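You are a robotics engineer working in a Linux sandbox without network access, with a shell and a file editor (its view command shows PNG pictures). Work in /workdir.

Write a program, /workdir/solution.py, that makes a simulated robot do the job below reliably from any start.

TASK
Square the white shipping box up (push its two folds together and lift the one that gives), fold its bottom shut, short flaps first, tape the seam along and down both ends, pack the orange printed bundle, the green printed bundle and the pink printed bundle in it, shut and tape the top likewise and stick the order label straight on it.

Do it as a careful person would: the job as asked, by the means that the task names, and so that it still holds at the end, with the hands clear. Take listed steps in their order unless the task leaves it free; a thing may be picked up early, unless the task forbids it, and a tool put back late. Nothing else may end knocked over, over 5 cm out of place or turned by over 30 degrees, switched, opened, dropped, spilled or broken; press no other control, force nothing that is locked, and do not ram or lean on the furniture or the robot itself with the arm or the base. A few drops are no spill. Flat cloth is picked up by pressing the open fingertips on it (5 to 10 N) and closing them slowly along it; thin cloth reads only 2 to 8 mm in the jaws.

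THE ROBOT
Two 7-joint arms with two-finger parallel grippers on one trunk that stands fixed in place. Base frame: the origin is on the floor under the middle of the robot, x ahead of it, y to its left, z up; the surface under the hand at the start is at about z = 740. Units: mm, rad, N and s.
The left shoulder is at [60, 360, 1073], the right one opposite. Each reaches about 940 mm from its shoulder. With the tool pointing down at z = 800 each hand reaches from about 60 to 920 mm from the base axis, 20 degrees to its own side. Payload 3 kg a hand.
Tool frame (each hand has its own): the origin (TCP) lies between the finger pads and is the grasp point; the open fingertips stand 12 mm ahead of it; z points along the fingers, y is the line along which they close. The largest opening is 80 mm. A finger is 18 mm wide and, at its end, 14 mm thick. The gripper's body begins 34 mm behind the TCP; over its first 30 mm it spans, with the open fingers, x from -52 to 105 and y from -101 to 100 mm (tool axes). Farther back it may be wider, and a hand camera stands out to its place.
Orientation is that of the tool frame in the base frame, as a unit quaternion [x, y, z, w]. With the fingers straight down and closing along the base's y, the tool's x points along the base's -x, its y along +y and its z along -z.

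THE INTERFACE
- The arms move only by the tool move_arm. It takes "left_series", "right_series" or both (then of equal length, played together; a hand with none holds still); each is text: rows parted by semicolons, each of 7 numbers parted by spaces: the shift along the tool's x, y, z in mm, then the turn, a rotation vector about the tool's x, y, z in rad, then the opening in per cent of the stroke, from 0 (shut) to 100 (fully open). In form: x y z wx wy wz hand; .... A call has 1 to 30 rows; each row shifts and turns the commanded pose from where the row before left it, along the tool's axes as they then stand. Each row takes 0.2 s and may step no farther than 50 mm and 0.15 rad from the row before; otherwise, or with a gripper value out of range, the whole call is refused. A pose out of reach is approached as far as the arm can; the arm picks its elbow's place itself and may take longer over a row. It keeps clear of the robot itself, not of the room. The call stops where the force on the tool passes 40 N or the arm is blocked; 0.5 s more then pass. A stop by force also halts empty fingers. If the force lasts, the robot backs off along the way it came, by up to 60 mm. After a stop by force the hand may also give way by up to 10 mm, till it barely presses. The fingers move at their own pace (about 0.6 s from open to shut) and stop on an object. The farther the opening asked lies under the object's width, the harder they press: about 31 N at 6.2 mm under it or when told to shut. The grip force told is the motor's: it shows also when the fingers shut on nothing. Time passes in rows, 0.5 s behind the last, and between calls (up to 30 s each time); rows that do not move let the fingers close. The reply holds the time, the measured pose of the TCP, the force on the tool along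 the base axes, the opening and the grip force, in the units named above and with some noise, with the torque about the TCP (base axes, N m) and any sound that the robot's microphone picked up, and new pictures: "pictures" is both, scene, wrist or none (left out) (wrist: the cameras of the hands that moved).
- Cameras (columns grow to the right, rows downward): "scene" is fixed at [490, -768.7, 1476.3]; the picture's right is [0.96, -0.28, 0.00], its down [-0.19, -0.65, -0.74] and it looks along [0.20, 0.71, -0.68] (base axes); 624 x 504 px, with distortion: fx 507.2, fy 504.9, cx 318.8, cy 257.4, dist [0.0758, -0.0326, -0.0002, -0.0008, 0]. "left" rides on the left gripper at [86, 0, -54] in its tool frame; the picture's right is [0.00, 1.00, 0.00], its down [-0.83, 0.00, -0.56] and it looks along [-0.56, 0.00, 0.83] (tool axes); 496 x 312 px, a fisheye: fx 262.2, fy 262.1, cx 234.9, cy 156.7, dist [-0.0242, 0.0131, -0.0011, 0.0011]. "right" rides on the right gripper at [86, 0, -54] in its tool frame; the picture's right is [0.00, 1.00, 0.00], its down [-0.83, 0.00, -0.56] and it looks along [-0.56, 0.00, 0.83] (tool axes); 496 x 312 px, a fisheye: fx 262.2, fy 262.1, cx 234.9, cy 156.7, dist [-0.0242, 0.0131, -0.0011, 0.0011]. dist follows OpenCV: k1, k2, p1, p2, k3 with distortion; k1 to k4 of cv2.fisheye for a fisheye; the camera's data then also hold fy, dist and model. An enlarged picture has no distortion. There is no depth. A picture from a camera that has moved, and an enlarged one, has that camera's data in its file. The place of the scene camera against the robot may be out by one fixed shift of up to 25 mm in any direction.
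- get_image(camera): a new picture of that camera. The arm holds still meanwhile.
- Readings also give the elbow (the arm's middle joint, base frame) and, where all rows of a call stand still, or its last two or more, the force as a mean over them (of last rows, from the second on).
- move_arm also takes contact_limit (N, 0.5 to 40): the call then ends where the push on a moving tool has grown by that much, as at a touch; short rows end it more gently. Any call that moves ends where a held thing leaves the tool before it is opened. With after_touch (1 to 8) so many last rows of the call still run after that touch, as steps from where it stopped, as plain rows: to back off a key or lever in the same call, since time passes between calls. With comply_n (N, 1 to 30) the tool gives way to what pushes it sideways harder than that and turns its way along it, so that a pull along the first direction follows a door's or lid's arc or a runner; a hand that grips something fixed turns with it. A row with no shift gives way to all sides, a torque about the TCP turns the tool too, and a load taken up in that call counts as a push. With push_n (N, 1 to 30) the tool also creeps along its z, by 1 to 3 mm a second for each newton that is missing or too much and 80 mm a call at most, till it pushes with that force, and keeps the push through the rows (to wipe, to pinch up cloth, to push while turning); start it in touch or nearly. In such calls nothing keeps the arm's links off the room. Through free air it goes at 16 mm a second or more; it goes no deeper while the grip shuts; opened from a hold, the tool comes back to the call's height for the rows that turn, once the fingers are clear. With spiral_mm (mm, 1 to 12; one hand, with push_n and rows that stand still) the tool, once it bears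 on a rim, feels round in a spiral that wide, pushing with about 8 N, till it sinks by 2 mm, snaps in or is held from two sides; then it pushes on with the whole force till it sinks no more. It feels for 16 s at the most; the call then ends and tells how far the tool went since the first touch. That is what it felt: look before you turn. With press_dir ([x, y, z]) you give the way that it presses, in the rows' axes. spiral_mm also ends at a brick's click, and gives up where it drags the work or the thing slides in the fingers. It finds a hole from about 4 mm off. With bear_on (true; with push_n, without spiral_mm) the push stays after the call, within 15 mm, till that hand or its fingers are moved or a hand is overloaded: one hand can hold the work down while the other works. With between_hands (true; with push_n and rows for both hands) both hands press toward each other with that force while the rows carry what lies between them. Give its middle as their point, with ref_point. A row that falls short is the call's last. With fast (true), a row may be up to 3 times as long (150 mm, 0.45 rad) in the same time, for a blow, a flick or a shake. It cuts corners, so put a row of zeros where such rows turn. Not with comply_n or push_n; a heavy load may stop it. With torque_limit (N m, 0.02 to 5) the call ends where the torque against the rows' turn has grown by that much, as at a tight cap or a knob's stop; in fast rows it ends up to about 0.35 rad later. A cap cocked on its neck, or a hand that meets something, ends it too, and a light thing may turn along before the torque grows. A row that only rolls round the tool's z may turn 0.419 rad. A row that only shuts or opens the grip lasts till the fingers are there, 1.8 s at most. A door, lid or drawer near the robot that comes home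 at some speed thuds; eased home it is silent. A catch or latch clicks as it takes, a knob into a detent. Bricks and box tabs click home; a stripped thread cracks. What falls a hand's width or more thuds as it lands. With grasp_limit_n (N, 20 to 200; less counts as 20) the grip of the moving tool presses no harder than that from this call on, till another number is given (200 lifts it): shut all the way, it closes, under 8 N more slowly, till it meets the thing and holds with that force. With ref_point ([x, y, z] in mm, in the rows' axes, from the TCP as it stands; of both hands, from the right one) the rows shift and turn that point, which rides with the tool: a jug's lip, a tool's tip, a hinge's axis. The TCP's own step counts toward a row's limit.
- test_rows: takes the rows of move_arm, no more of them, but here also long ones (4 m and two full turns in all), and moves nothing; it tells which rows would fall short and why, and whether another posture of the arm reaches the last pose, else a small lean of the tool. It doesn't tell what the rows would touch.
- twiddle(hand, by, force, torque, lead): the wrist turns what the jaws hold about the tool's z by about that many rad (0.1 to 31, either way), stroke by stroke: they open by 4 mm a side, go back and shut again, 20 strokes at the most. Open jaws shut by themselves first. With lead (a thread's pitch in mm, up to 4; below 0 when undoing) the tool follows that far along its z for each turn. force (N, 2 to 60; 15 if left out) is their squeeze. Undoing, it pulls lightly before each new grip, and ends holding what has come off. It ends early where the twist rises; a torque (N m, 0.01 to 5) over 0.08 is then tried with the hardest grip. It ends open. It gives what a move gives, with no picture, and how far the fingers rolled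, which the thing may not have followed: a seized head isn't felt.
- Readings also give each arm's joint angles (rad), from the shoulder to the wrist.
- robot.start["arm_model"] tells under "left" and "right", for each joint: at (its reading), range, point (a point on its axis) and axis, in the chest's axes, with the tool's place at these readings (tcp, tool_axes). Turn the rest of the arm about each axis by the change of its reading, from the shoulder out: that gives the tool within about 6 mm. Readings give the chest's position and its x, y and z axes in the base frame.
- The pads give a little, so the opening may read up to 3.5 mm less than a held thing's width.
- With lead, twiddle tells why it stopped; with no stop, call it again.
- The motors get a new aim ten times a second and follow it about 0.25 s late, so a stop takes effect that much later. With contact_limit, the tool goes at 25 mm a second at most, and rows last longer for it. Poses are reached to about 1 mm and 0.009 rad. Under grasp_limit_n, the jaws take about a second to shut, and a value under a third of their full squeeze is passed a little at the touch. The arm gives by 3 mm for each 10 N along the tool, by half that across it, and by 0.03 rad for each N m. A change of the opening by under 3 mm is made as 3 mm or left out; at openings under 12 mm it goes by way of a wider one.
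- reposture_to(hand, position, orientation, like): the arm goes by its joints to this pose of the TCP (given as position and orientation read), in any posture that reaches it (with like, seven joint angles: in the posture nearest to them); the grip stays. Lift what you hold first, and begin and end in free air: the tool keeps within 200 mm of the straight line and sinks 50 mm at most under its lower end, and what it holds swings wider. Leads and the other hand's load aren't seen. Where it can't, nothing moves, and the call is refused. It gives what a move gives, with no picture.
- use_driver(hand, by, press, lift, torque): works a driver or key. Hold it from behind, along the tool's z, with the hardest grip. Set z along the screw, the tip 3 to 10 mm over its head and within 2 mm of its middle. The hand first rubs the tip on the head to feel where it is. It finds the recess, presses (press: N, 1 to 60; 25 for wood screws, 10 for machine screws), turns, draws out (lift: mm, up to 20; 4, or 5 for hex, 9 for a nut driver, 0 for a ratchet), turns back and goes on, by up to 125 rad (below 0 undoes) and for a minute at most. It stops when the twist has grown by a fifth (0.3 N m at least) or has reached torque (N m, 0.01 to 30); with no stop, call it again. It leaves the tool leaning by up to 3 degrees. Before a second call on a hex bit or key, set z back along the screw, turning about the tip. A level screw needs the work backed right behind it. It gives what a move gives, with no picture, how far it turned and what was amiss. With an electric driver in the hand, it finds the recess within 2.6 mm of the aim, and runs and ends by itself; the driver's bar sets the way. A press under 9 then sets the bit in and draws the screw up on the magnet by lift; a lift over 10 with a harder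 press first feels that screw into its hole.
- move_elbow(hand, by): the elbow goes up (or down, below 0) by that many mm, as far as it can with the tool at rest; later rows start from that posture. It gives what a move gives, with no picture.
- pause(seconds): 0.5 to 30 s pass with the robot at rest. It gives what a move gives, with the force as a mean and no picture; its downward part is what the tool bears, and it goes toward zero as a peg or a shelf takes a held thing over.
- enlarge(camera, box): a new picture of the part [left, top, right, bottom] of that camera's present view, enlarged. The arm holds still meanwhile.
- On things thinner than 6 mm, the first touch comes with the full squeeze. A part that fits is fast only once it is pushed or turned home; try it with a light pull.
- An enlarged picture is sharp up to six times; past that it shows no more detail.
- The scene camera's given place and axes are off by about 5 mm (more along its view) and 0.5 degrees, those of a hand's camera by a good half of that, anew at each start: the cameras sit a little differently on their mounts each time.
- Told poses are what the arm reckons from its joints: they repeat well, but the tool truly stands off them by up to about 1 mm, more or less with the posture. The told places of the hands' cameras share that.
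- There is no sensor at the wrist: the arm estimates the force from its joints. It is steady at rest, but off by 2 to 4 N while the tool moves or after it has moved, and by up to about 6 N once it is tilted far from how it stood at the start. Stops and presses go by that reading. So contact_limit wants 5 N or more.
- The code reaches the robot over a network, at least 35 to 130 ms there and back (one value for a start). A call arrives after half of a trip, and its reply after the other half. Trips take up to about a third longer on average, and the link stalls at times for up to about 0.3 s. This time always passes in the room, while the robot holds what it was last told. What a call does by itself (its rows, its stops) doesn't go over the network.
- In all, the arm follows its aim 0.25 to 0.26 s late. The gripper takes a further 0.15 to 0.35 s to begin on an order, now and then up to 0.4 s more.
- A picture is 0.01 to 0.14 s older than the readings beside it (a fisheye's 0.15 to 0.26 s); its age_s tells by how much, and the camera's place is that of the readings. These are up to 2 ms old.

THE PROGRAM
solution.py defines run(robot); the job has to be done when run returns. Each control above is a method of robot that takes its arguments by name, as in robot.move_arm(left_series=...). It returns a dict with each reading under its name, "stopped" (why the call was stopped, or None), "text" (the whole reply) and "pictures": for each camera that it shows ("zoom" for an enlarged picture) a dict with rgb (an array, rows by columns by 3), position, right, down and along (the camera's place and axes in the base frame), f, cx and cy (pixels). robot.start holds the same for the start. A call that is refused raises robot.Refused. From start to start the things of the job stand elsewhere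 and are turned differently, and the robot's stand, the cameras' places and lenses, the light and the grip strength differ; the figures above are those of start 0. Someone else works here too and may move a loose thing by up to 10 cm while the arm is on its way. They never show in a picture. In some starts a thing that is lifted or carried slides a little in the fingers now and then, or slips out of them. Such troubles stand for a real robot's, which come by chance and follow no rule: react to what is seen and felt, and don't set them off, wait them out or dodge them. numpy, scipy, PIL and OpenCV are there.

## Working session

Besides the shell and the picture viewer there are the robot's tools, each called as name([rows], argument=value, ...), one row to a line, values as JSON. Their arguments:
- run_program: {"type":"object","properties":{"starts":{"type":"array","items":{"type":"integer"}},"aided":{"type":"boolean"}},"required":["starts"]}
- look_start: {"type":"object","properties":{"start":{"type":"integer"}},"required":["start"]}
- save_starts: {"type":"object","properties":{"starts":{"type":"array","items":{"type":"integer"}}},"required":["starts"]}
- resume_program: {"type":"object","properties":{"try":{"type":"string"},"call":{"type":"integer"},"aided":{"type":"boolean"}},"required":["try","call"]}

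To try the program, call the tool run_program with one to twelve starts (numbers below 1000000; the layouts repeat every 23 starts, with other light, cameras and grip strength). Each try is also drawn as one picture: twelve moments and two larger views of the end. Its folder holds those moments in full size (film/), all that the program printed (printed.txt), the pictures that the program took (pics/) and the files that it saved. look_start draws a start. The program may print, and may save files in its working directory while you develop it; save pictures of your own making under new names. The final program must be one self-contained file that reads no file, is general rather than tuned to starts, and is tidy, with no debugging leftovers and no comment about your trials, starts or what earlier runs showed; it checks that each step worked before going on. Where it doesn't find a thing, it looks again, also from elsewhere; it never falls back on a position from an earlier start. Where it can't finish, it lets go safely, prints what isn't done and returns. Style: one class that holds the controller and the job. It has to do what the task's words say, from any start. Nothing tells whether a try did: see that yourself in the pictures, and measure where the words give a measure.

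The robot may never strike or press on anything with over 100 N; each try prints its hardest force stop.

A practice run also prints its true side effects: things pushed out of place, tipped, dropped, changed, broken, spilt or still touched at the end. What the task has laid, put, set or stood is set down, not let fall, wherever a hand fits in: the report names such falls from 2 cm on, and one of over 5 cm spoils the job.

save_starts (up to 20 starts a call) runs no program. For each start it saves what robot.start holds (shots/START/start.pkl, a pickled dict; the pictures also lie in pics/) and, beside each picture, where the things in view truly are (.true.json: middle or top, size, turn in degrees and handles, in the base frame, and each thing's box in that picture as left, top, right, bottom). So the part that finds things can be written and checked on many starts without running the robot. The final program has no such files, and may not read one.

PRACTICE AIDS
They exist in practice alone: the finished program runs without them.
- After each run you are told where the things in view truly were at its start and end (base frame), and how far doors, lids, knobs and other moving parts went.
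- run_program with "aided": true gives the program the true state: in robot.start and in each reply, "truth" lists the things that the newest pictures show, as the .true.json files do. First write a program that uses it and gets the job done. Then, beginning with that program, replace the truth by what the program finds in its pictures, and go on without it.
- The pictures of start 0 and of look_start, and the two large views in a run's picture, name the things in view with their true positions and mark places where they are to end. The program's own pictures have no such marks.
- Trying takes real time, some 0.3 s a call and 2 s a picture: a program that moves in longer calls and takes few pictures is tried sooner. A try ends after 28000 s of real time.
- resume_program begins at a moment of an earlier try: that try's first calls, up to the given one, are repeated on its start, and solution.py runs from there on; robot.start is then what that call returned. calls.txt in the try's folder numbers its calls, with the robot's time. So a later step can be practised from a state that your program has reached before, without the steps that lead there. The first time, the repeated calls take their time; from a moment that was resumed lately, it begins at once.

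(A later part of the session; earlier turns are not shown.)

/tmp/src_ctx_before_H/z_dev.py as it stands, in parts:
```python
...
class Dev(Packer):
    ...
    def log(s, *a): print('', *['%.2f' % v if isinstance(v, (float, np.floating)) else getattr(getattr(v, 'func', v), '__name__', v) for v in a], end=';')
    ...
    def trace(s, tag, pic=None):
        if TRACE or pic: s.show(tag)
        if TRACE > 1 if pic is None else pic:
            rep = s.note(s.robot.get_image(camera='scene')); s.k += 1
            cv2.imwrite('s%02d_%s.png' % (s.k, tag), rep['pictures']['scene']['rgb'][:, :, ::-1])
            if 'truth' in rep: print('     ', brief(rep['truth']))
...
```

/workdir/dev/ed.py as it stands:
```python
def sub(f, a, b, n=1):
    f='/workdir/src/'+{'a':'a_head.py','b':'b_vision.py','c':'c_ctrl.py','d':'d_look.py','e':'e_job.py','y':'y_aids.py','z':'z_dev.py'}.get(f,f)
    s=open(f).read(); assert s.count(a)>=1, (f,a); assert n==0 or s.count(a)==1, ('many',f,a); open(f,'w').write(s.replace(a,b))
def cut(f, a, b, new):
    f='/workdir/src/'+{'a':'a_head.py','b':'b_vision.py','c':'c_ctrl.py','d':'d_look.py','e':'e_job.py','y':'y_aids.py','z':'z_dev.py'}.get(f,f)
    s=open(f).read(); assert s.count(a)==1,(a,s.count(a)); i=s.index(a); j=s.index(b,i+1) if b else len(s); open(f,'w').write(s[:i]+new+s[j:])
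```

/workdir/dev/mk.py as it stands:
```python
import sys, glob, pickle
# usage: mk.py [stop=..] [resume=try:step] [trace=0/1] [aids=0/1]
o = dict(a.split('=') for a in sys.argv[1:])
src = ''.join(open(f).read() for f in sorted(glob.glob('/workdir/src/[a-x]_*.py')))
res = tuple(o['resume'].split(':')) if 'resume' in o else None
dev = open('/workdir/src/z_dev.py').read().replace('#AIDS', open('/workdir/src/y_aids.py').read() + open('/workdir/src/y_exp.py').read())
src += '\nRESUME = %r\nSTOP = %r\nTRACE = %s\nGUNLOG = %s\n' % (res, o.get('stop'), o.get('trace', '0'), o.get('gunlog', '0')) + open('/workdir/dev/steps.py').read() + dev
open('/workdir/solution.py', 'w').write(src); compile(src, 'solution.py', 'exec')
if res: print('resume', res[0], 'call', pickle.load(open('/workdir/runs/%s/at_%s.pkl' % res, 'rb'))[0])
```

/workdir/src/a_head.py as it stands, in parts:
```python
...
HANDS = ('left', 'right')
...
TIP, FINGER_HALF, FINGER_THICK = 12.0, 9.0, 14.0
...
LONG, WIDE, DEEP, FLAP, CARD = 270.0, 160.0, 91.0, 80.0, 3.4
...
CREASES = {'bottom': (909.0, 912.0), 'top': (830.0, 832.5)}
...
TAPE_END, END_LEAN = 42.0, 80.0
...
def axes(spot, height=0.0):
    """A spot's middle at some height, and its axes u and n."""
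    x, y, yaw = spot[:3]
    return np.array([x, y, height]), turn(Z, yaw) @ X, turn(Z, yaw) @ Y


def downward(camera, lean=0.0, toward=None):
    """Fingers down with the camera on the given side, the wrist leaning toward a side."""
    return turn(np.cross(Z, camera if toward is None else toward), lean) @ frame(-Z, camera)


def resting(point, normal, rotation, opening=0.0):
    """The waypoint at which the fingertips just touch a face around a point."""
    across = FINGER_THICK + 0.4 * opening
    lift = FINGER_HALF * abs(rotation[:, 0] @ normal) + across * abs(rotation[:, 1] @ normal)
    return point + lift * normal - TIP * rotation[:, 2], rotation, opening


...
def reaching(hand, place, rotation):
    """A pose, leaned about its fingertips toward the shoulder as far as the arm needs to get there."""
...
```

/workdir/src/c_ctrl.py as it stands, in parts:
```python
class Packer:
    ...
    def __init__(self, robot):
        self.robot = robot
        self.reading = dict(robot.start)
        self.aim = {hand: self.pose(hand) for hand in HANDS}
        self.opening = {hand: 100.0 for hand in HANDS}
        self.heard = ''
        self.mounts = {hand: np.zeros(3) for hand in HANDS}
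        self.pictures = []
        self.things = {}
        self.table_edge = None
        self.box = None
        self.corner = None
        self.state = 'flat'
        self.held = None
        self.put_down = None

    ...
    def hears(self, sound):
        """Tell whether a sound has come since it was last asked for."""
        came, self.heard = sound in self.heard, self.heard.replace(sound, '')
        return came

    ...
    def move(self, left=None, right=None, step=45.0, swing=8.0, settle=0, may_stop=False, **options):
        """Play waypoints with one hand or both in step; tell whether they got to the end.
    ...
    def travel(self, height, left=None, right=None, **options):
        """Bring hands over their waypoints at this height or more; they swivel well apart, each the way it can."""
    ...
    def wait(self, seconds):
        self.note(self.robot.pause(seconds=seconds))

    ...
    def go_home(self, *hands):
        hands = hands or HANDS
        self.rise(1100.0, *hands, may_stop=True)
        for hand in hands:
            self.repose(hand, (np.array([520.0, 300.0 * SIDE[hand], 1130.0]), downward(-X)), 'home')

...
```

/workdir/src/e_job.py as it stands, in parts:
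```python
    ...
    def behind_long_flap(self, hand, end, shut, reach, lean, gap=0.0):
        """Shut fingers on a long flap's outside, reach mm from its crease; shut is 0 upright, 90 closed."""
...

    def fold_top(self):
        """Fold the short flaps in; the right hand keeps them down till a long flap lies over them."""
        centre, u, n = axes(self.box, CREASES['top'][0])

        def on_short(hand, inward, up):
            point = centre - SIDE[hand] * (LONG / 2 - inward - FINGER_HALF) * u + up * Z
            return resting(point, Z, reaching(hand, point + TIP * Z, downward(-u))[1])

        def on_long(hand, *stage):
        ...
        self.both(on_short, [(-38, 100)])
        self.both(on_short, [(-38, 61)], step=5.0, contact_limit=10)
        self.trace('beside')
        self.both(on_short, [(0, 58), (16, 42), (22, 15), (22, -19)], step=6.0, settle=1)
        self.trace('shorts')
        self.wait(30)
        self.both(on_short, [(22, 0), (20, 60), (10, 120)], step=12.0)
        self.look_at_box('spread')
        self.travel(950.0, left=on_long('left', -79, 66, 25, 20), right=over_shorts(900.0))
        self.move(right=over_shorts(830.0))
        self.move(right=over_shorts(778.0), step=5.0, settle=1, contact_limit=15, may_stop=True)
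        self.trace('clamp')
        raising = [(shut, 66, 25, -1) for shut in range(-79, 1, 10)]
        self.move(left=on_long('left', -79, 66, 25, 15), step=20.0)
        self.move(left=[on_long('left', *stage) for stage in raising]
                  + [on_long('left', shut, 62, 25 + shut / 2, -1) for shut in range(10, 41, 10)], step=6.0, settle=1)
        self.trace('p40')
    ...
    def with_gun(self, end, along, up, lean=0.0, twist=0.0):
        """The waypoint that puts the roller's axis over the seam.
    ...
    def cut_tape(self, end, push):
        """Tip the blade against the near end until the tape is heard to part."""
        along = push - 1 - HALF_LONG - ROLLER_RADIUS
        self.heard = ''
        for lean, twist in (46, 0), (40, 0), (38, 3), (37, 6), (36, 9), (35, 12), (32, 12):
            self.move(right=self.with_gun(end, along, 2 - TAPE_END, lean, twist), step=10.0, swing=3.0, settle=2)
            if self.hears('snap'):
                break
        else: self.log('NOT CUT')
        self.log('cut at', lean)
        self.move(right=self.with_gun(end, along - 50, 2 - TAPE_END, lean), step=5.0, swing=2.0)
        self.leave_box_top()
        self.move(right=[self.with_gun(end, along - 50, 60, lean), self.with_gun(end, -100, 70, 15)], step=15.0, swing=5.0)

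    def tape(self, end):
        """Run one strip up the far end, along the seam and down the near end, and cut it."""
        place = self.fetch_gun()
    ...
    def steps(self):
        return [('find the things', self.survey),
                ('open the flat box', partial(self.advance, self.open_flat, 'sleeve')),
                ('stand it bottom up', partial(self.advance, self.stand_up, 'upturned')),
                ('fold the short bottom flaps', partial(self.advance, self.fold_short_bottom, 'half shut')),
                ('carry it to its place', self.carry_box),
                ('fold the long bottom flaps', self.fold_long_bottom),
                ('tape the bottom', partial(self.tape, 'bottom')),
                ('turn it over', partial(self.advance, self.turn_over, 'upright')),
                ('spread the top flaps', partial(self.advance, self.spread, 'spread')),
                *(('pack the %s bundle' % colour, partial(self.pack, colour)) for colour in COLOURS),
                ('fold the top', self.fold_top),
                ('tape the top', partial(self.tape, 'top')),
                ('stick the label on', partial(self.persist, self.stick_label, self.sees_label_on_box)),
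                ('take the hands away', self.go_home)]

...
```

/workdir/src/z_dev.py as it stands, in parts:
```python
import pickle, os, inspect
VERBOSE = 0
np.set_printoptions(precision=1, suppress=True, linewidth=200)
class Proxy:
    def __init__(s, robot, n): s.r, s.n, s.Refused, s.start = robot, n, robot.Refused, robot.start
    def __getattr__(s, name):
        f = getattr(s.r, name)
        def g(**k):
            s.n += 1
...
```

View /workdir/pics/m.png

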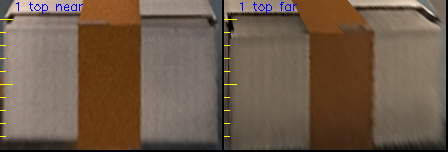

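```bash
cd /workdir/dev; cat > /tmp/e.py <<'E'
from ed import *
cut('e','    def fold_top(self):','        self.travel(950.0, left=on_long','''    def fold_short_top(self):
        """Press the short flaps far in, one after the other, each with the hand that has the shorter way."""
        centre, u, _ = axes(self.box, CREASES['top'][0])

        def on_flap(hand, end, inward, up):
            point = centre + end * (LONG / 2 - inward - FINGER_HALF) * u + up * Z
            return resting(point, Z, reaching(hand, point + TIP * Z, downward(-u))[1])

        nearer = 'left' if centre[1] + 150.0 * u[1] > 0.0 else 'right'
        for hand, end in (nearer, 1), ('left', -1):
            self.go_home(*(other for other in HANDS if other != hand))
            self.travel(970.0, **{hand: on_flap(hand, end, -38, 100)})
            self.move(**{hand: on_flap(hand, end, -38, 100)})
            self.move(**{hand: on_flap(hand, end, -38, 61)}, step=5.0, contact_limit=10)
            self.move(**{hand: [on_flap(hand, end, *stage) for stage in ((0, 58), (16, 42), (22, 15), (22, -19))]},
                      step=6.0, settle=1)
            self.trace('shorts')
            self.wait(30)
            self.move(**{hand: [on_flap(hand, end, *stage) for stage in ((22, 0), (20, 60), (10, 120))]}, step=12.0)

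    def fold_long_top(self):
        """Shut the long flaps; the right hand keeps the short ones down till the first lies over them."""
        centre, _, n = axes(self.box, CREASES['top'][0])

        def on_long(hand, *stage):
            return self.behind_long_flap(hand, 'top', *stage)

        def over_shorts(height):
            return centre - 25.0 * n + (height - centre[2] + TIP) * Z, downward(-n), 0.0

''')
sub('e',"""                ('fold the top', self.fold_top),
""","""                ('fold the short top flaps', partial(self.advance, self.fold_short_top, 'spread')),
                ('fold the long top flaps', self.fold_long_top),
""")
sub('e','''        self.heard = ''
        for lean, twist in (46, 0), (40, 0), (38, 3), (37, 6), (36, 9), (35, 12), (32, 12):
''','''        self.move(right=self.with_gun(end, along, 2 - TAPE_END, 46), step=10.0, swing=3.0, settle=2)
        self.heard = ''
        for lean, twist in (40, 0), (38, 3), (37, 6), (36, 9), (35, 12), (32, 12):
''')
sub('e','''            if self.hears('snap'):
                break
        else: self.log('NOT CUT')
        self.log('cut at', lean)
''','''            if 'snap' in self.heard:
                break
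        self.log('cut at' if 'snap' in self.heard else 'NOT CUT', lean)
''')
sub('e','''self.with_gun(end, -100, 70, 15)], step=15.0, swing=5.0)
''','''self.with_gun(end, -100, 70, 15)], step=15.0, swing=5.0)
        if not self.hears('snap'):
            raise RuntimeError('the tape is not cut')
''')
sub('z',"VERBOSE = 0\n","""VERBOSE = 0
import builtins, io
def print(*a, **k):
    b = io.StringIO(); builtins.print(*a, **k, file=b); t = b.getvalue(); open('detail.txt', 'a').write(t)
    if not QUIET or any(w in t for w in ('!!', 'FAILED', 'RETRY', 'NOT CUT', 'MOVED', '== end')): builtins.print(t.strip()[:260] if QUIET else t, end='\\n' if QUIET else '')
""")
sub('/workdir/dev/mk.py',"GUNLOG = %s\\n' % (res,","GUNLOG = %s\\nQUIET = %s\\n' % (res,")
sub('/workdir/dev/mk.py',"o.get('gunlog', '0'))","o.get('gunlog', '0'), o.get('quiet', '0'))")
E
PYTHONPATH=. python3 /tmp/e.py; cat steps.py; cd ..; sed -n '/def look_at_box/,/def look_at_held_flaps/p' src/d_look.py
```

```text
NAMES = 'survey open tip short carry long tape1 flip splay orange green pink top tape2 label home'.split()
STEPS = [(name, lambda s, i=i: s.steps()[i][1]()) for i, name in enumerate(NAMES)]
    def look_at_box(self, *states):
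        """Find the box from above, and which of these states it is in."""
        height, wider = max(STATES[state][4] for state in states), 0.0
        for _ in range(4):
            centre, u, n = axes(self.box)
            side, apart = (-u, 160.0) if self.box[2] < -55.0 else (n, 85.0)
            self.hover(centre, side, apart + 20.0 * wider, min(1190.0, height + 40.0 * wider))
            self.look()
            found = []
            for state in states:
                model, *shape, least, _ = STATES[state]
                spans = np.array([110.0, 110.0, 16.0]) + wider * np.array([30.0, 30.0, 12.0])
                spot, corner, quality = self.find(model, self.box, spans, 10.0, shape)
                if quality >= least:
                    found.append((quality, state, spot, corner))
            if not found:
                wider += 1.0
                continue
            _, self.state, self.box, self.corner = max(found, key=lambda each: each[0])
            if np.linalg.norm(self.box[:2] - centre[:2]) < 50.0:
                return
        raise RuntimeError('the box is not seen as ' + ' or '.join(states))

    def sees_box(self, state, otherwise):
        self.look_at_box(state, otherwise)
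        return self.state == state

    def look_at_held_flaps(self, end):Traceback (most recent call last):
  File "/tmp/e.py", line 62, in <module>
    sub('/workdir/dev/mk.py',"GUNLOG = %s\\n' % (res,","GUNLOG = %s\\nQUIET = %s\\n' % (res,")
    ~~~^^^^^^^^^^^^^^^^^^^^^^^^^^^^^^^^^^^^^^^^^^^^^^^^^^^^^^^^^^^^^^^^^^^^^^^^^^^^^^^^^^^^^^^
  File "/workdir/dev/ed.py", line 3, in sub
    s=open(f).read(); assert s.count(a)>=1, (f,a); assert n==0 or s.count(a)==1, ('many',f,a); open(f,'w').write(s.replace(a,b))
      ~~~~^^^
FileNotFoundError: [Errno 2] No such file or directory: '/workdir/src//workdir/dev/mk.py'
```

```bash
cd /workdir; python3 - <<'E'
s=open('dev/mk.py').read()
s=s.replace("GUNLOG = %s\\n' % (res,","GUNLOG = %s\\nQUIET = %s\\n' % (res,").replace("o.get('gunlog', '0'))","o.get('gunlog', '0'), o.get('quiet', '0'))")
open('dev/mk.py','w').write(s)
s=open('dev/steps.py').read().replace('pink top','pink shorts top'); open('dev/steps.py','w').write(s)
E
python3 dev/mk.py quiet=1
```

```text
(no output)
```

run_program(starts=[2,3,4,5,8,12,16,17], aided=true)

```text
start 2: the program ran to its end; ended at 1166 s after 424 calls; force stops 0; side effects: none; picture: runs/084_start2/film.png
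truly, at the start (base frame, mm): white shipping box middle [724.0, 63.0, 742.0], turned -93.0 degrees; orange printed bundle middle [747.0, 253.0, 754.0], turned -5.0 degrees; white shipping box inside top [685.0, 65.0, 823.0], turned -93.0 degrees; green printed bundle middle [790.0, 336.0, 754.0], turned 5.0 degrees; pink printed bundle middle [821.0, 405.0, 754.0], turned -180.0 degrees; order label middle [797.0, -504.0, 815.0], turned -75.0 degrees; white shipping box right bottom flap middle [632.0, -148.0, 745.0], turned to -0.0 degrees (shut 90.0, open 0.0); white shipping box back bottom flap middle [631.0, -93.0, 751.0], turned to 0.0 degrees (shut 90.0, open 0.0); white shipping box back wall middle [717.0, -97.0, 751.0], turned to 178.0 degrees (shut 90.0, open 0.0); white shipping box back top flap middle [803.0, -101.0, 751.0], turned to 0.0 degrees (shut 90.0, open 0.0); red tape gun middle [751.0, -307.0, 769.0], turned 5.0 degrees; white shipping box front bottom flap middle [638.0, 67.0, 742.0], turned to 0.0 degrees (shut 90.0, open 0.0); white shipping box front top flap middle [810.0, 59.0, 742.0], turned to 0.0 degrees (shut 90.0, open 0.0); white shipping box left bottom flap middle [644.0, 122.0, 748.0], turned to 0.0 degrees (shut 90.0, open 0.0); white shipping box left wall middle [727.0, 118.0, 748.0], turned to 2.0 degrees (shut 90.0, open 0.0); white shipping box left top flap middle [809.0, 114.0, 748.0], turned to 0.0 degrees (shut 90.0, open 0.0)
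truly, at the end (base frame, mm): white shipping box middle [640.0, -147.0, 787.0], turned 165.0 degrees; order label middle [645.0, -102.0, 835.0], turned -105.0 degrees; white shipping box front top flap middle [651.0, -107.0, 833.0], turned to 90.2 degrees (shut 90.0, open 0.0); white shipping box right top flap middle [568.0, -42.0, 829.0], turned to 89.9 degrees (shut 90.0, open 0.0); white shipping box back top flap middle [671.0, -27.0, 833.0], turned to 90.2 degrees (shut 90.0, open 0.0); white shipping box left top flap middle [754.0, -92.0, 829.0], turned to 89.9 degrees (shut 90.0, open 0.0); white shipping box right wall middle [528.0, -32.0, 787.0], turned to 89.5 degrees (shut 90.0, open 0.0); red tape gun middle [749.0, -303.0, 769.0], turned 6.0 degrees
truly, parts that move: white shipping box right bottom flap turns from 90 (shut) to 0 (open) degrees: -0 at the start, -0 to 153.2 on the way, 89.7 at the end; white shipping box back bottom flap turns from 90 (shut) to 0 (open) degrees: 0 at the start, 0 to 90.5 on the way, 90 at the end; white shipping box back wall turns from 90 (shut) to 0 (open) degrees: 178 at the start, 45 to 178 on the way, 90.5 at the end; white shipping box back top flap turns from 90 (shut) to 0 (open) degrees: 0 at the start, -145.6 to 90.3 on the way, 90.2 at the end; white shipping box front bottom flap turns from 90 (shut) to 0 (open) degrees: 0 at the start, 0 to 90.5 on the way, 90 at the end; white shipping box front top flap turns from 90 (shut) to 0 (open) degrees: 0 at the start, -150.3 to 90.3 on the way, 90.2 at the end; white shipping box left bottom flap turns from 90 (shut) to 0 (open) degrees: 0 at the start, 0 to 152.7 on the way, 89.7 at the end; white shipping box left wall turns from 90 (shut) to 0 (open)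 degrees: 2 at the start, 2 to 135 on the way, 89.5 at the end
!! call 192 stopped in row 1 (left hand): the held thing left the tool; the commanded pose is now the measured one []
RETRY lay_in stopped in row 1 (left hand): the held thing left the tool; the commanded pose is now the measured one;
green v25 0.96 e[-1 -2  0] MOVED [ 50.6 -16.6   1.1]
!! call 256 stopped in row 4 (left hand): the held thing left the tool; the commanded pose is now the measured one []
RETRY lay_in stopped in row 4 (left hand): the held thing left the tool; the commanded pose is now the measured one;
== end 424 {'left': (0.81, 'j4', 424), 'right': (0.81, 'j4', 424)}

start 3: the program ran to its end; ended at 151 s after 60 calls; force stops 0; side effects: none; picture: runs/084_start3/film.png
truly, at the start (base frame, mm): white shipping box middle [673.0, 49.0, 742.0], turned -89.0 degrees; orange printed bundle middle [853.0, -87.0, 754.0], turned -90.0 degrees; white shipping box inside top [633.0, 48.0, 823.0], turned -89.0 degrees; green printed bundle middle [749.0, 271.0, 754.0], turned -165.0 degrees; pink printed bundle middle [842.0, 438.0, 754.0], turned -11.0 degrees; order label middle [691.0, -555.0, 815.0], turned -67.0 degrees; white shipping box back bottom flap middle [589.0, -112.0, 751.0], turned to 0.0 degrees (shut 90.0, open 0.0); white shipping box back wall middle [675.0, -111.0, 751.0], turned to 178.0 degrees (shut 90.0, open 0.0); red tape gun middle [742.0, -357.0, 769.0], turned -1.0 degrees; white shipping box back top flap middle [762.0, -110.0, 751.0], turned to 0.0 degrees (shut 90.0, open 0.0); white shipping box front bottom flap middle [586.0, 48.0, 742.0], turned to 0.0 degrees (shut 90.0, open 0.0); label feeder middle [715.0, -545.0, 777.0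], turned -67.0 degrees; white shipping box front top flap middle [759.0, 50.0, 742.0], turned to 0.0 degrees (shut 90.0, open 0.0); white shipping box left bottom flap middle [589.0, 103.0, 748.0], turned to 0.0 degrees (shut 90.0, open 0.0); white shipping box left wall middle [672.0, 104.0, 748.0], turned to 2.0 degrees (shut 90.0, open 0.0); white shipping box left top flap middle [754.0, 105.0, 748.0], turned to 0.0 degrees (shut 90.0, open 0.0)
truly, at the end (base frame, mm): white shipping box middle [411.0, -11.0, 165.0], turned -82.0 degrees; orange printed bundle middle [853.0, -87.0, 754.0], turned -90.0 degrees; green printed bundle middle [749.0, 271.0, 754.0], turned -165.0 degrees; pink printed bundle middle [842.0, 438.0, 754.0], turned -11.0 degrees; order label middle [691.0, -555.0, 815.0], turned -67.0 degrees; red tape gun middle [742.0, -357.0, 769.0], turned -1.0 degrees; box leaflet middle [1034.0, 12.0, 873.0], turned -95.0 degrees
truly, parts that move: white shipping box back bottom flap turns from 90 (shut) to 0 (open) degrees: 0 at the start, 0 to 0 on the way, 0 at the end; white shipping box back wall turns from 90 (shut) to 0 (open) degrees: 178 at the start, 45 to 178 on the way, 75.7 at the end; white shipping box back top flap turns from 90 (shut) to 0 (open) degrees: 0 at the start, 0 to 0 on the way, 0 at the end; white shipping box front bottom flap turns from 90 (shut) to 0 (open) degrees: 0 at the start, 0 to 0.1 on the way, 0.1 at the end; white shipping box front top flap turns from 90 (shut) to 0 (open) degrees: 0 at the start, 0 to 5.3 on the way, 5.3 at the end; white shipping box left bottom flap turns from 90 (shut) to 0 (open) degrees: 0 at the start, 0 to 0 on the way, 0 at the end; white shipping box left wall turns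 from 90 (shut) to 0 (open) degrees: 2 at the start, 2 to 135 on the way, 104.3 at the end; white shipping box left top flap turns from 90 (shut) to 0 (open) degrees: 0 at the start, 0 to 0.6 on the way, 0.6 at the end
!! thud at 43
FAILED the box is not seen as upturned or sleeve [('<lambda>', 1448), ('advance', 1410), ('persist', 1404), ('sees_box', 634), ('look_at_box', 1530), ('look_at_box', 631)]

start 4: the program ran to its end; ended at 996 s after 366 calls; force stops 0; side effects: order box back top is still touched; order box front top is still touched; tape gun is still touched; order box right top is still touched; picture: runs/084_start4/film.png
truly, at the start (base frame, mm): white shipping box middle [670.0, 129.0, 742.0], turned -94.0 degrees; orange printed bundle middle [731.0, 357.0, 754.0], turned -2.0 degrees; white shipping box inside top [631.0, 132.0, 823.0], turned -94.0 degrees; green printed bundle middle [729.0, 480.0, 754.0], turned 0.0 degrees; pink printed bundle middle [709.0, 568.0, 754.0], turned -179.0 degrees; order label middle [833.0, -398.0, 815.0], turned -78.0 degrees; white shipping box back bottom flap middle [572.0, -23.0, 751.0], turned to 0.0 degrees (shut 90.0, open 0.0); white shipping box right bottom flap middle [572.0, -79.0, 745.0], turned to -0.0 degrees (shut 90.0, open 0.0); white shipping box back wall middle [658.0, -30.0, 751.0], turned to 178.0 degrees (shut 90.0, open 0.0); white shipping box right wall middle [654.0, -85.0, 745.0], turned to 2.0 degrees (shut 90.0, open 0.0); white shipping box front bottom flap middle [584.0, 136.0, 742.0], turned to 0.0 degrees (shut 90.0, open 0.0); white shipping box back top flap middle [744.0, -37.0, 751.0], turned to 0.0 degrees (shut 90.0, open 0.0); white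 shipping box right top flap middle [736.0, -91.0, 745.0], turned to -0.0 degrees (shut 90.0, open 0.0); white shipping box left bottom flap middle [592.0, 191.0, 748.0], turned to 0.0 degrees (shut 90.0, open 0.0); white shipping box left wall middle [674.0, 184.0, 748.0], turned to 2.0 degrees (shut 90.0, open 0.0); white shipping box front top flap middle [756.0, 123.0, 742.0], turned to 0.0 degrees (shut 90.0, open 0.0)
truly, at the end (base frame, mm): white shipping box middle [693.0, -88.0, 787.0], turned 169.0 degrees; orange printed bundle middle [716.0, 43.0, 761.0], turned -10.0 degrees; white shipping box inside top [709.0, -8.0, 748.0], turned 169.0 degrees; green printed bundle middle [707.0, 0.0, 761.0], turned -11.0 degrees; pink printed bundle middle [696.0, -45.0, 761.0], turned 169.0 degrees; order label middle [833.0, -398.0, 815.0], turned -78.0 degrees; white shipping box right top flap middle [570.0, 20.0, 870.0], turned to -5.0 degrees (shut 90.0, open 0.0); red tape gun middle [918.0, -56.0, 1026.0], turned 26.0 degrees; white shipping box right wall middle [574.0, 20.0, 787.0], turned to 89.4 degrees (shut 90.0, open 0.0); white shipping box right bottom flap middle [614.0, 12.0, 745.0], turned to 89.7 degrees (shut 90.0, open 0.0); white shipping box back top flap middle [716.0, 33.0, 833.0], turned to 90.3 degrees (shut 90.0, open 0.0); white shipping box front top flap middle [701.0, -48.0, 833.0], turned to 90.3 degrees (shut 90.0, open 0.0); white shipping box back wall middle [724.0, 73.0, 787.0], turned to 90.6 degrees (shut 90.0, open 0.0); white shipping box front bottom flap middle [701.0, -48.0, 742.0], turned to 90.0 degrees (shut 90.0, open 0.0); white shipping box left top flap middle [802.0, -27.0, 829.0], turned to 90.0 degrees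 (shut 90.0, open 0.0); white shipping box left wall middle [842.0, -34.0, 787.0], turned to 89.4 degrees (shut 90.0, open 0.0)
truly, parts that move: white shipping box back bottom flap turns from 90 (shut) to 0 (open) degrees: 0 at the start, 0 to 90.5 on the way, 90 at the end; white shipping box right bottom flap turns from 90 (shut) to 0 (open) degrees: -0 at the start, -0 to 153.6 on the way, 89.7 at the end; white shipping box back wall turns from 90 (shut) to 0 (open) degrees: 178 at the start, 45 to 178 on the way, 90.6 at the end; white shipping box right wall turns from 90 (shut) to 0 (open) degrees: 2 at the start, 2 to 135 on the way, 89.4 at the end; white shipping box front bottom flap turns from 90 (shut) to 0 (open) degrees: 0 at the start, -0.2 to 90.6 on the way, 90 at the end; white shipping box back top flap turns from 90 (shut) to 0 (open) degrees: 0 at the start, -145 to 90.3 on the way, 90.3 at the end; white shipping box right top flap turns from 90 (shut) to 0 (open) degrees: -0 at the start, -5.3 to 8.7 on the way, -5 at the end; white shipping box left bottom flap turns from 90 (shut) to 0 (open) degrees: 0 at the start, 0 to 155.5 on the way, 89.7 at the end
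!! call 105 stopped in row 23 (right hand): the held thing left the tool; the commanded pose is now the measured one []
!! thud at 105
gun v15 1.00 [ 685. -358.   24.] MOVED [ -24.  -122.4   26.4]
!! call 248 stopped in row 9 (left hand): the held thing left the tool; the commanded pose is now the measured one []
!! thud at 248
RETRY lay_in stopped in row 9 (left hand): the held thing left the tool; the commanded pose is now the measured one;
green v30 0.97 e[ 0  0 -1] MOVED [-17. -92.  -2.]
!! call 365 None ['right hand out of reach, approached as far as the arm can: row 10 (row 10: the arm is stretched; short by 8.0 mm and 0.017 rad)']
FAILED a pose is out of reach [('<lambda>', 1448), ('tape', 1559), ('tape', 1189), ('tape_far_end', 1112), ('move', 1487), ('move', 471)]

start 5: the program ran to its end; ended at 902 s after 325 calls; force stops 0; side effects: order box back top is still touched; order box front top is still touched; tape gun is still touched; order box right top is still touched; picture: runs/084_start5/film.png
truly, at the start (base frame, mm): white shipping box middle [680.0, 23.0, 742.0], turned -74.0 degrees; orange printed bundle middle [897.0, 216.0, 754.0], turned 180.0 degrees; white shipping box inside top [642.0, 12.0, 823.0], turned -74.0 degrees; green printed bundle middle [805.0, 300.0, 754.0], turned 4.0 degrees; pink printed bundle middle [834.0, 398.0, 754.0], turned 165.0 degrees; order label middle [875.0, -541.0, 815.0], turned -110.0 degrees; white shipping box back bottom flap middle [641.0, -154.0, 751.0], turned to 0.0 degrees (shut 90.0, open 0.0); white shipping box front bottom flap middle [597.0, 0.0, 742.0], turned to 0.0 degrees (shut 90.0, open 0.0); white shipping box back wall middle [724.0, -130.0, 751.0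], turned to 178.0 degrees (shut 90.0, open 0.0); white shipping box left wall middle [664.0, 76.0, 748.0], turned to 2.0 degrees (shut 90.0, open 0.0); white shipping box left bottom flap middle [585.0, 54.0, 748.0], turned to 0.0 degrees (shut 90.0, open 0.0); white shipping box left top flap middle [744.0, 99.0, 748.0], turned to 0.0 degrees (shut 90.0, open 0.0); white shipping box front top flap middle [763.0, 47.0, 742.0], turned to 0.0 degrees (shut 90.0, open 0.0); white shipping box back top flap middle [807.0, -106.0, 751.0], turned to 0.0 degrees (shut 90.0, open 0.0); red tape gun middle [773.0, -357.0, 769.0], turned 2.0 degrees
truly, at the end (base frame, mm): white shipping box middle [724.0, -153.0, 787.0], turned 163.0 degrees; orange printed bundle middle [764.0, -25.0, 761.0], turned 163.0 degrees; white shipping box inside top [749.0, -75.0, 748.0], turned 163.0 degrees; green printed bundle middle [748.0, -66.0, 761.0], turned 163.0 degrees; pink printed bundle middle [734.0, -113.0, 761.0], turned -16.0 degrees; order label middle [875.0, -541.0, 815.0], turned -110.0 degrees; white shipping box right top flap middle [614.0, -33.0, 870.0], turned to -5.2 degrees (shut 90.0, open 0.0); red tape gun middle [948.0, -180.0, 1059.0], turned 16.0 degrees; white shipping box right wall middle [617.0, -34.0, 787.0], turned to 89.4 degrees (shut 90.0, open 0.0); white shipping box right bottom flap middle [656.0, -46.0, 745.0], turned to 89.7 degrees (shut 90.0, open 0.0); white shipping box back top flap middle [760.0, -35.0, 833.0], turned to 90.3 degrees (shut 90.0, open 0.0); white shipping box front top flap middle [737.0, -114.0, 833.0], turned to 90.3 degrees (shut 90.0, open 0.0); white shipping box back wall middle [772.0, 4.0, 787.0], turned to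 90.6 degrees (shut 90.0, open 0.0); white shipping box left top flap middle [840.0, -104.0, 829.0], turned to 90.4 degrees (shut 90.0, open 0.0); white shipping box left wall middle [879.0, -115.0, 787.0], turned to 89.4 degrees (shut 90.0, open 0.0); box leaflet middle [1044.0, -62.0, 873.0], turned -89.0 degrees
truly, parts that move: white shipping box back bottom flap turns from 90 (shut) to 0 (open) degrees: 0 at the start, 0 to 90.4 on the way, 90 at the end; white shipping box front bottom flap turns from 90 (shut) to 0 (open) degrees: 0 at the start, -0.4 to 90.4 on the way, 90 at the end; white shipping box back wall turns from 90 (shut) to 0 (open) degrees: 178 at the start, 45 to 178 on the way, 90.6 at the end; white shipping box left wall turns from 90 (shut) to 0 (open) degrees: 2 at the start, 2 to 135 on the way, 89.4 at the end; white shipping box left bottom flap turns from 90 (shut) to 0 (open) degrees: 0 at the start, 0 to 154.2 on the way, 89.7 at the end; white shipping box left top flap turns from 90 (shut) to 0 (open) degrees: 0 at the start, 0 to 130.5 on the way, 90.4 at the end; white shipping box front top flap turns from 90 (shut) to 0 (open) degrees: 0 at the start, -149 to 90.3 on the way, 90.3 at the end; white shipping box back top flap turns from 90 (shut) to 0 (open) degrees: 0 at the start, -144.8 to 90.3 on the way, 90.3 at the end
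!! call 302 stopped in row 8 (right hand): the held thing left the tool; the commanded pose is now the measured one []
gun v34 1.00 [ 681. -482.   24.] MOVED [  -2.  -100.6   21.4]
!! call 324 None ['right hand out of reach, approached as far as the arm can: row 7 (row 7: the arm is stretched; short by 13.0 mm and 0.035 rad)']
FAILED a pose is out of reach [('<lambda>', 1448), ('tape', 1559), ('tape', 1189), ('tape_far_end', 1112), ('move', 1487), ('move', 471)]

start 8: the program ran to its end; ended at 311 s after 108 calls; force stops 0; side effects: order box back bottom is still touched; order box front bottom is still touched; picture: runs/084_start8/film.png
truly, at the start (base frame, mm): white shipping box middle [703.0, 70.0, 742.0], turned -90.0 degrees; orange printed bundle middle [714.0, 252.0, 754.0], turned -3.0 degrees; white shipping box inside top [663.0, 70.0, 823.0], turned -90.0 degrees; green printed bundle middle [603.0, 434.0, 754.0], turned 99.0 degrees; pink printed bundle middle [801.0, 433.0, 754.0], turned -82.0 degrees; order label middle [695.0, -482.0, 815.0], turned -95.0 degrees; white shipping box back bottom flap middle [617.0, -90.0, 751.0], turned to 0.0 degrees (shut 90.0, open 0.0); white shipping box right bottom flap middle [621.0, -145.0, 745.0], turned to -0.0 degrees (shut 90.0, open 0.0); white shipping box front bottom flap middle [617.0, 70.0, 742.0], turned to 0.0 degrees (shut 90.0, open 0.0); white shipping box back wall middle [703.0, -90.0, 751.0], turned to 178.0 degrees (shut 90.0, open 0.0); white shipping box left bottom flap middle [621.0, 125.0, 748.0], turned to 0.0 degrees (shut 90.0, open 0.0); white shipping box right wall middle [703.0, -145.0, 745.0], turned to 2.0 degrees (shut 90.0, open 0.0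); white shipping box left wall middle [703.0, 125.0, 748.0], turned to 2.0 degrees (shut 90.0, open 0.0); white shipping box back top flap middle [789.0, -90.0, 751.0], turned to 0.0 degrees (shut 90.0, open 0.0); red tape gun middle [732.0, -285.0, 769.0], turned 0.0 degrees; white shipping box front top flap middle [789.0, 70.0, 742.0], turned to 0.0 degrees (shut 90.0, open 0.0)
truly, at the end (base frame, mm): white shipping box middle [633.0, -141.0, 866.0], turned -14.0 degrees; orange printed bundle middle [714.0, 252.0, 754.0], turned -3.0 degrees; white shipping box inside top [653.0, -61.0, 906.0], turned -14.0 degrees; green printed bundle middle [603.0, 434.0, 754.0], turned 99.0 degrees; pink printed bundle middle [801.0, 433.0, 754.0], turned -82.0 degrees; order label middle [695.0, -482.0, 815.0], turned -95.0 degrees; white shipping box left bottom flap middle [560.0, -37.0, 905.0], turned to 93.8 degrees (shut 90.0, open 0.0); white shipping box left wall middle [520.0, -27.0, 866.0], turned to 89.8 degrees (shut 90.0, open 0.0); white shipping box front bottom flap middle [643.0, -101.0, 912.0], turned to 90.5 degrees (shut 90.0, open 0.0); white shipping box back bottom flap middle [663.0, -21.0, 912.0], turned to 90.5 degrees (shut 90.0, open 0.0); white shipping box left top flap middle [521.0, -27.0, 784.0], turned to 0.0 degrees (shut 90.0, open 0.0); white shipping box back wall middle [673.0, 18.0, 866.0], turned to 90.2 degrees (shut 90.0, open 0.0); white shipping box front top flap middle [633.0, -139.0, 780.0], turned to 2.5 degrees (shut 90.0, open 0.0); white shipping box back top flap middle [674.0, 19.0, 780.0], turned to -0.7 degrees (shut 90.0, open 0.0); white shipping box right bottom flap middle [746.0, -85.0, 905.0], turned to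 94.0 degrees (shut 90.0, open 0.0); white shipping box right wall middle [786.0, -95.0, 866.0], turned to 89.8 degrees (shut 90.0, open 0.0)
truly, parts that move: white shipping box back bottom flap turns from 90 (shut) to 0 (open) degrees: 0 at the start, -0.1 to 90.5 on the way, 90.5 at the end; white shipping box right bottom flap turns from 90 (shut) to 0 (open) degrees: -0 at the start, -0 to 154.4 on the way, 94 at the end; white shipping box front bottom flap turns from 90 (shut) to 0 (open) degrees: 0 at the start, -0.3 to 90.5 on the way, 90.5 at the end; white shipping box back wall turns from 90 (shut) to 0 (open) degrees: 178 at the start, 45 to 178 on the way, 90.2 at the end; white shipping box left bottom flap turns from 90 (shut) to 0 (open) degrees: 0 at the start, 0 to 152 on the way, 93.8 at the end; white shipping box right wall turns from 90 (shut) to 0 (open) degrees: 2 at the start, 2 to 135 on the way, 89.8 at the end; white shipping box left wall turns from 90 (shut) to 0 (open) degrees: 2 at the start, 2 to 135 on the way, 89.8 at the end; white shipping box back top flap turns from 90 (shut) to 0 (open) degrees: 0 at the start, -0.8 to 0.5 on the way, -0.7 at the end
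!! call 97 stopped in row 14 (right hand): the held thing left the tool; the commanded pose is now the measured one []
!! thud at 97
gun v14 1.00 [ 639. -386.   21.] MOVED [  2.6 -82.4  21.1]
FAILED there is no room for the hand at the tape gun [('<lambda>', 1448), ('tape', 1559), ('tape', 1187), ('fetch_gun', 1058), ('grip_gun', 1039), ('make_room_at_gun', 1023)]

start 12: the program ran to its end; ended at 1090 s after 403 calls; force stops 0; side effects: none; picture: runs/084_start12/film.png
truly, at the start (base frame, mm): white shipping box middle [697.0, 0.0, 742.0], turned -77.0 degrees; orange printed bundle middle [865.0, 190.0, 754.0], turned 176.0 degrees; white shipping box inside top [659.0, -9.0, 823.0], turned -77.0 degrees; green printed bundle middle [837.0, 299.0, 754.0], turned -8.0 degrees; pink printed bundle middle [776.0, 466.0, 754.0], turned -23.0 degrees; order label middle [715.0, -538.0, 815.0], turned -98.0 degrees; white shipping box back bottom flap middle [649.0, -175.0, 751.0], turned to 0.0 degrees (shut 90.0, open 0.0); white shipping box right bottom flap middle [666.0, -228.0, 745.0], turned to -0.0 degrees (shut 90.0, open 0.0); white shipping box back wall middle [733.0, -156.0, 751.0], turned to 178.0 degrees (shut 90.0, open 0.0); white shipping box right wall middle [746.0, -210.0, 745.0], turned to 2.0 degrees (shut 90.0, open 0.0); red tape gun middle [772.0, -345.0, 769.0], turned 4.0 degrees; white shipping box back top flap middle [818.0, -136.0, 751.0], turned to 0.0 degrees (shut 90.0, open 0.0); white shipping box front bottom flap middle [613.0, -20.0, 742.0], turned to 0.0 degrees (shut 90.0, open 0.0); white shipping box left bottom flap middle [604.0, 35.0, 748.0], turned to 0.0 degrees (shut 90.0, open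 0.0); white shipping box left wall middle [685.0, 53.0, 748.0], turned to 2.0 degrees (shut 90.0, open 0.0); white shipping box front top flap middle [781.0, 19.0, 742.0], turned to 0.0 degrees (shut 90.0, open 0.0)
truly, at the end (base frame, mm): white shipping box middle [663.0, -158.0, 787.0], turned 165.0 degrees; order label middle [677.0, -116.0, 835.0], turned -104.0 degrees; white shipping box front top flap middle [674.0, -119.0, 833.0], turned to 90.2 degrees (shut 90.0, open 0.0); white shipping box right top flap middle [589.0, -51.0, 829.0], turned to 89.9 degrees (shut 90.0, open 0.0); white shipping box right wall middle [550.0, -42.0, 787.0], turned to 87.8 degrees (shut 90.0, open 0.0); white shipping box back top flap middle [689.0, -38.0, 833.0], turned to 90.2 degrees (shut 90.0, open 0.0); white shipping box left top flap middle [774.0, -105.0, 829.0], turned to 89.9 degrees (shut 90.0, open 0.0)
truly, parts that move: white shipping box back bottom flap turns from 90 (shut) to 0 (open) degrees: 0 at the start, -0.1 to 90.4 on the way, 90 at the end; white shipping box right bottom flap turns from 90 (shut) to 0 (open) degrees: -0 at the start, -0 to 153.9 on the way, 89.7 at the end; white shipping box back wall turns from 90 (shut) to 0 (open) degrees: 178 at the start, 45 to 178 on the way, 92.2 at the end; white shipping box right wall turns from 90 (shut) to 0 (open) degrees: 2 at the start, 2 to 135 on the way, 87.8 at the end; white shipping box back top flap turns from 90 (shut) to 0 (open) degrees: 0 at the start, -142.6 to 90.3 on the way, 90.2 at the end; white shipping box front bottom flap turns from 90 (shut) to 0 (open) degrees: 0 at the start, -0.4 to 90.3 on the way, 90 at the end; white shipping box left bottom flap turns from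 90 (shut) to 0 (open) degrees: 0 at the start, 0 to 149.7 on the way, 89.7 at the end; white shipping box left wall turns from 90 (shut) to 0 (open) degrees: 2 at the start, 2 to 135 on the way, 87.8 at the end
RETRY lay_in the green bundle is not in the fingers;
green v25 0.98 e[0 1 0] MOVED [ -7.  -79.4   2. ]
== end 403 {'left': (0.8, 'j4', 402), 'right': (0.81, 'j4', 403)}

start 16: the program ran to its end; ended at 768 s after 286 calls; force stops 2, the hardest at 46 N; side effects: order box back top is still touched; order box front top is still touched; order box left top is still touched; picture: runs/084_start16/film.png
truly, at the start (base frame, mm): orange printed bundle middle [783.0, 159.0, 754.0], turned 5.0 degrees; white shipping box inside top [653.0, -30.0, 823.0], turned -90.0 degrees; green printed bundle middle [763.0, 240.0, 754.0], turned 176.0 degrees; pink printed bundle middle [922.0, 374.0, 754.0], turned -167.0 degrees; order label middle [768.0, -615.0, 815.0], turned -70.0 degrees; white shipping box right bottom flap middle [611.0, -245.0, 745.0], turned to -0.0 degrees (shut 90.0, open 0.0); white shipping box back bottom flap middle [607.0, -190.0, 751.0], turned to 0.0 degrees (shut 90.0, open 0.0); white shipping box right wall middle [694.0, -245.0, 745.0], turned to 2.0 degrees (shut 90.0, open 0.0); white shipping box back wall middle [694.0, -190.0, 751.0], turned to 178.0 degrees (shut 90.0, open 0.0); white shipping box left bottom flap middle [610.0, 25.0, 748.0], turned to 0.0 degrees (shut 90.0, open 0.0); white shipping box right top flap middle [776.0, -245.0, 745.0], turned to -0.0 degrees (shut 90.0, open 0.0); white shipping box left wall middle [692.0, 25.0, 748.0], turned to 2.0 degrees (shut 90.0, open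 0.0); white shipping box back top flap middle [780.0, -189.0, 751.0], turned to 0.0 degrees (shut 90.0, open 0.0); white shipping box front bottom flap middle [606.0, -30.0, 742.0], turned to 0.0 degrees (shut 90.0, open 0.0); white shipping box left top flap middle [775.0, 26.0, 748.0], turned to 0.0 degrees (shut 90.0, open 0.0); white shipping box front top flap middle [779.0, -29.0, 742.0], turned to 0.0 degrees (shut 90.0, open 0.0)
truly, at the end (base frame, mm): white shipping box middle [624.0, -152.0, 787.0], turned 162.0 degrees; orange printed bundle middle [665.0, -25.0, 761.0], turned 162.0 degrees; white shipping box inside top [650.0, -75.0, 748.0], turned 162.0 degrees; green printed bundle middle [652.0, -65.0, 761.0], turned -18.0 degrees; pink printed bundle middle [635.0, -110.0, 761.0], turned 160.0 degrees; order label middle [768.0, -615.0, 815.0], turned -70.0 degrees; white shipping box right top flap middle [520.0, -32.0, 870.0], turned to 0.7 degrees (shut 90.0, open 0.0); white shipping box front top flap middle [637.0, -114.0, 831.0], turned to 93.5 degrees (shut 90.0, open 0.0); white shipping box back top flap middle [664.0, -29.0, 855.0], turned to 57.2 degrees (shut 90.0, open 0.0); white shipping box right wall middle [520.0, -31.0, 787.0], turned to 89.7 degrees (shut 90.0, open 0.0); white shipping box left top flap middle [785.0, -119.0, 869.0], turned to -7.9 degrees (shut 90.0, open 0.0); white shipping box front bottom flap middle [637.0, -114.0, 742.0], turned to 90.0 degrees (shut 90.0, open 0.0); white shipping box left wall middle [780.0, -118.0, 787.0], turned to 89.7 degrees (shut 90.0, open 0.0); white shipping box left bottom flap middle [741.0, -105.0, 745.0], turned to 89.7 degrees (shut 90.0, open 0.0); white shipping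 box back wall middle [675.0, 3.0, 787.0], turned to 90.3 degrees (shut 90.0, open 0.0); white shipping box right bottom flap middle [558.0, -44.0, 745.0], turned to 89.7 degrees (shut 90.0, open 0.0)
truly, parts that move: white shipping box right bottom flap turns from 90 (shut) to 0 (open) degrees: -0 at the start, -0 to 151.1 on the way, 89.7 at the end; white shipping box back bottom flap turns from 90 (shut) to 0 (open) degrees: 0 at the start, -0.2 to 90.5 on the way, 90 at the end; white shipping box right wall turns from 90 (shut) to 0 (open) degrees: 2 at the start, 2 to 135 on the way, 89.7 at the end; white shipping box back wall turns from 90 (shut) to 0 (open) degrees: 178 at the start, 45 to 178 on the way, 90.3 at the end; white shipping box left bottom flap turns from 90 (shut) to 0 (open) degrees: 0 at the start, 0 to 153.6 on the way, 89.7 at the end; white shipping box right top flap turns from 90 (shut) to 0 (open) degrees: -0 at the start, -0 to 0.7 on the way, 0.7 at the end; white shipping box left wall turns from 90 (shut) to 0 (open) degrees: 2 at the start, 2 to 135 on the way, 89.7 at the end; white shipping box back top flap turns from 90 (shut) to 0 (open) degrees: 0 at the start, -143.9 to 80.1 on the way, 57.2 at the end
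!! call 262 stopped in row 19 (right hand): the force on the tool passed its limit at 46 N (the readings are from after the stop); the commanded pose is now the measured one []
RETRY fold_short_top stopped in row 19 (right hand): the force on the tool passed its limit at 46 N (the readings are from after the stop); the commanded pose is now the measured one;
!! call 285 stopped in row 22 (left hand): the force on the tool passed its limit at 45 N (the readings are from after the stop); the commanded pose is now the measured one []
FAILED stopped in row 22 (left hand): the force on the tool passed its limit at 45 N (the readings are from after the stop); the commanded pose is now the measured one [('<lambda>', 1448), ('fold_long_top', 997), ('take_over_flaps', 942), ('move', 1487), ('mov

start 17: the program ran to its end; ended at 1146 s after 421 calls; force stops 1, the hardest at 40 N; side effects: none; picture: runs/084_start17/film.png
truly, at the start (base frame, mm): white shipping box middle [679.0, -3.0, 742.0], turned -85.0 degrees; orange printed bundle middle [758.0, 202.0, 754.0], turned -1.0 degrees; white shipping box inside top [640.0, -6.0, 823.0], turned -85.0 degrees; green printed bundle middle [782.0, 281.0, 754.0], turned -2.0 degrees; pink printed bundle middle [839.0, 389.0, 754.0], turned -16.0 degrees; order label middle [785.0, -551.0, 815.0], turned -85.0 degrees; white shipping box back bottom flap middle [606.0, -169.0, 751.0], turned to 0.0 degrees (shut 90.0, open 0.0); white shipping box right bottom flap middle [614.0, -224.0, 745.0], turned to -0.0 degrees (shut 90.0, open 0.0); white shipping box back wall middle [692.0, -162.0, 751.0], turned to 178.0 degrees (shut 90.0, open 0.0); white shipping box right wall middle [697.0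, -217.0, 745.0], turned to 2.0 degrees (shut 90.0, open 0.0); white shipping box front bottom flap middle [593.0, -10.0, 742.0], turned to 0.0 degrees (shut 90.0, open 0.0); white shipping box back top flap middle [778.0, -155.0, 751.0], turned to 0.0 degrees (shut 90.0, open 0.0); white shipping box right top flap middle [779.0, -210.0, 745.0], turned to -0.0 degrees (shut 90.0, open 0.0); white shipping box left bottom flap middle [593.0, 46.0, 748.0], turned to 0.0 degrees (shut 90.0, open 0.0); white shipping box left wall middle [675.0, 52.0, 748.0], turned to 2.0 degrees (shut 90.0, open 0.0); white shipping box front top flap middle [765.0, 4.0, 742.0], turned to 0.0 degrees (shut 90.0, open 0.0)
truly, at the end (base frame, mm): white shipping box middle [678.0, -162.0, 787.0], turned 165.0 degrees; order label middle [683.0, -119.0, 835.0], turned -103.0 degrees; white shipping box front top flap middle [689.0, -123.0, 833.0], turned to 90.2 degrees (shut 90.0, open 0.0); white shipping box right top flap middle [604.0, -55.0, 829.0], turned to 89.9 degrees (shut 90.0, open 0.0); white shipping box right wall middle [565.0, -46.0, 787.0], turned to 87.6 degrees (shut 90.0, open 0.0); white shipping box back top flap middle [704.0, -42.0, 833.0], turned to 90.2 degrees (shut 90.0, open 0.0); white shipping box left top flap middle [789.0, -109.0, 829.0], turned to 89.9 degrees (shut 90.0, open 0.0)
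truly, parts that move: white shipping box back bottom flap turns from 90 (shut) to 0 (open) degrees: 0 at the start, -0.3 to 90.3 on the way, 90 at the end; white shipping box right bottom flap turns from 90 (shut) to 0 (open) degrees: -0 at the start, -0 to 150.3 on the way, 89.7 at the end; white shipping box back wall turns from 90 (shut) to 0 (open) degrees: 178 at the start, 45 to 178 on the way, 92.4 at the end; white shipping box right wall turns from 90 (shut) to 0 (open) degrees: 2 at the start, 2 to 135 on the way, 87.6 at the end; white shipping box front bottom flap turns from 90 (shut) to 0 (open) degrees: 0 at the start, 0 to 90.4 on the way, 90 at the end; white shipping box back top flap turns from 90 (shut) to 0 (open) degrees: 0 at the start, -144.4 to 90.3 on the way, 90.2 at the end; white shipping box right top flap turns from 90 (shut) to 0 (open) degrees: -0 at the start, -0 to 130.5 on the way, 89.9 at the end; white shipping box left bottom flap turns from 90 (shut) to 0 (open) degrees: 0 at the start, 0 to 154.3 on the way, 89.7 at the end
RETRY lay_in not found: pink;
!! call 408 stopped in row 30 (right hand): the force on the tool passed its limit at 40 N (the readings are from after the stop); the commanded pose is now the measured one []
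RETRY stick_label stopped in row 30 (right hand): the force on the tool passed its limit at 40 N (the readings are from after the stop); the commanded pose is now the measured one;
== end 421 {'left': (0.8, 'j4', 419), 'right': (0.81, 'j4', 421)}
```

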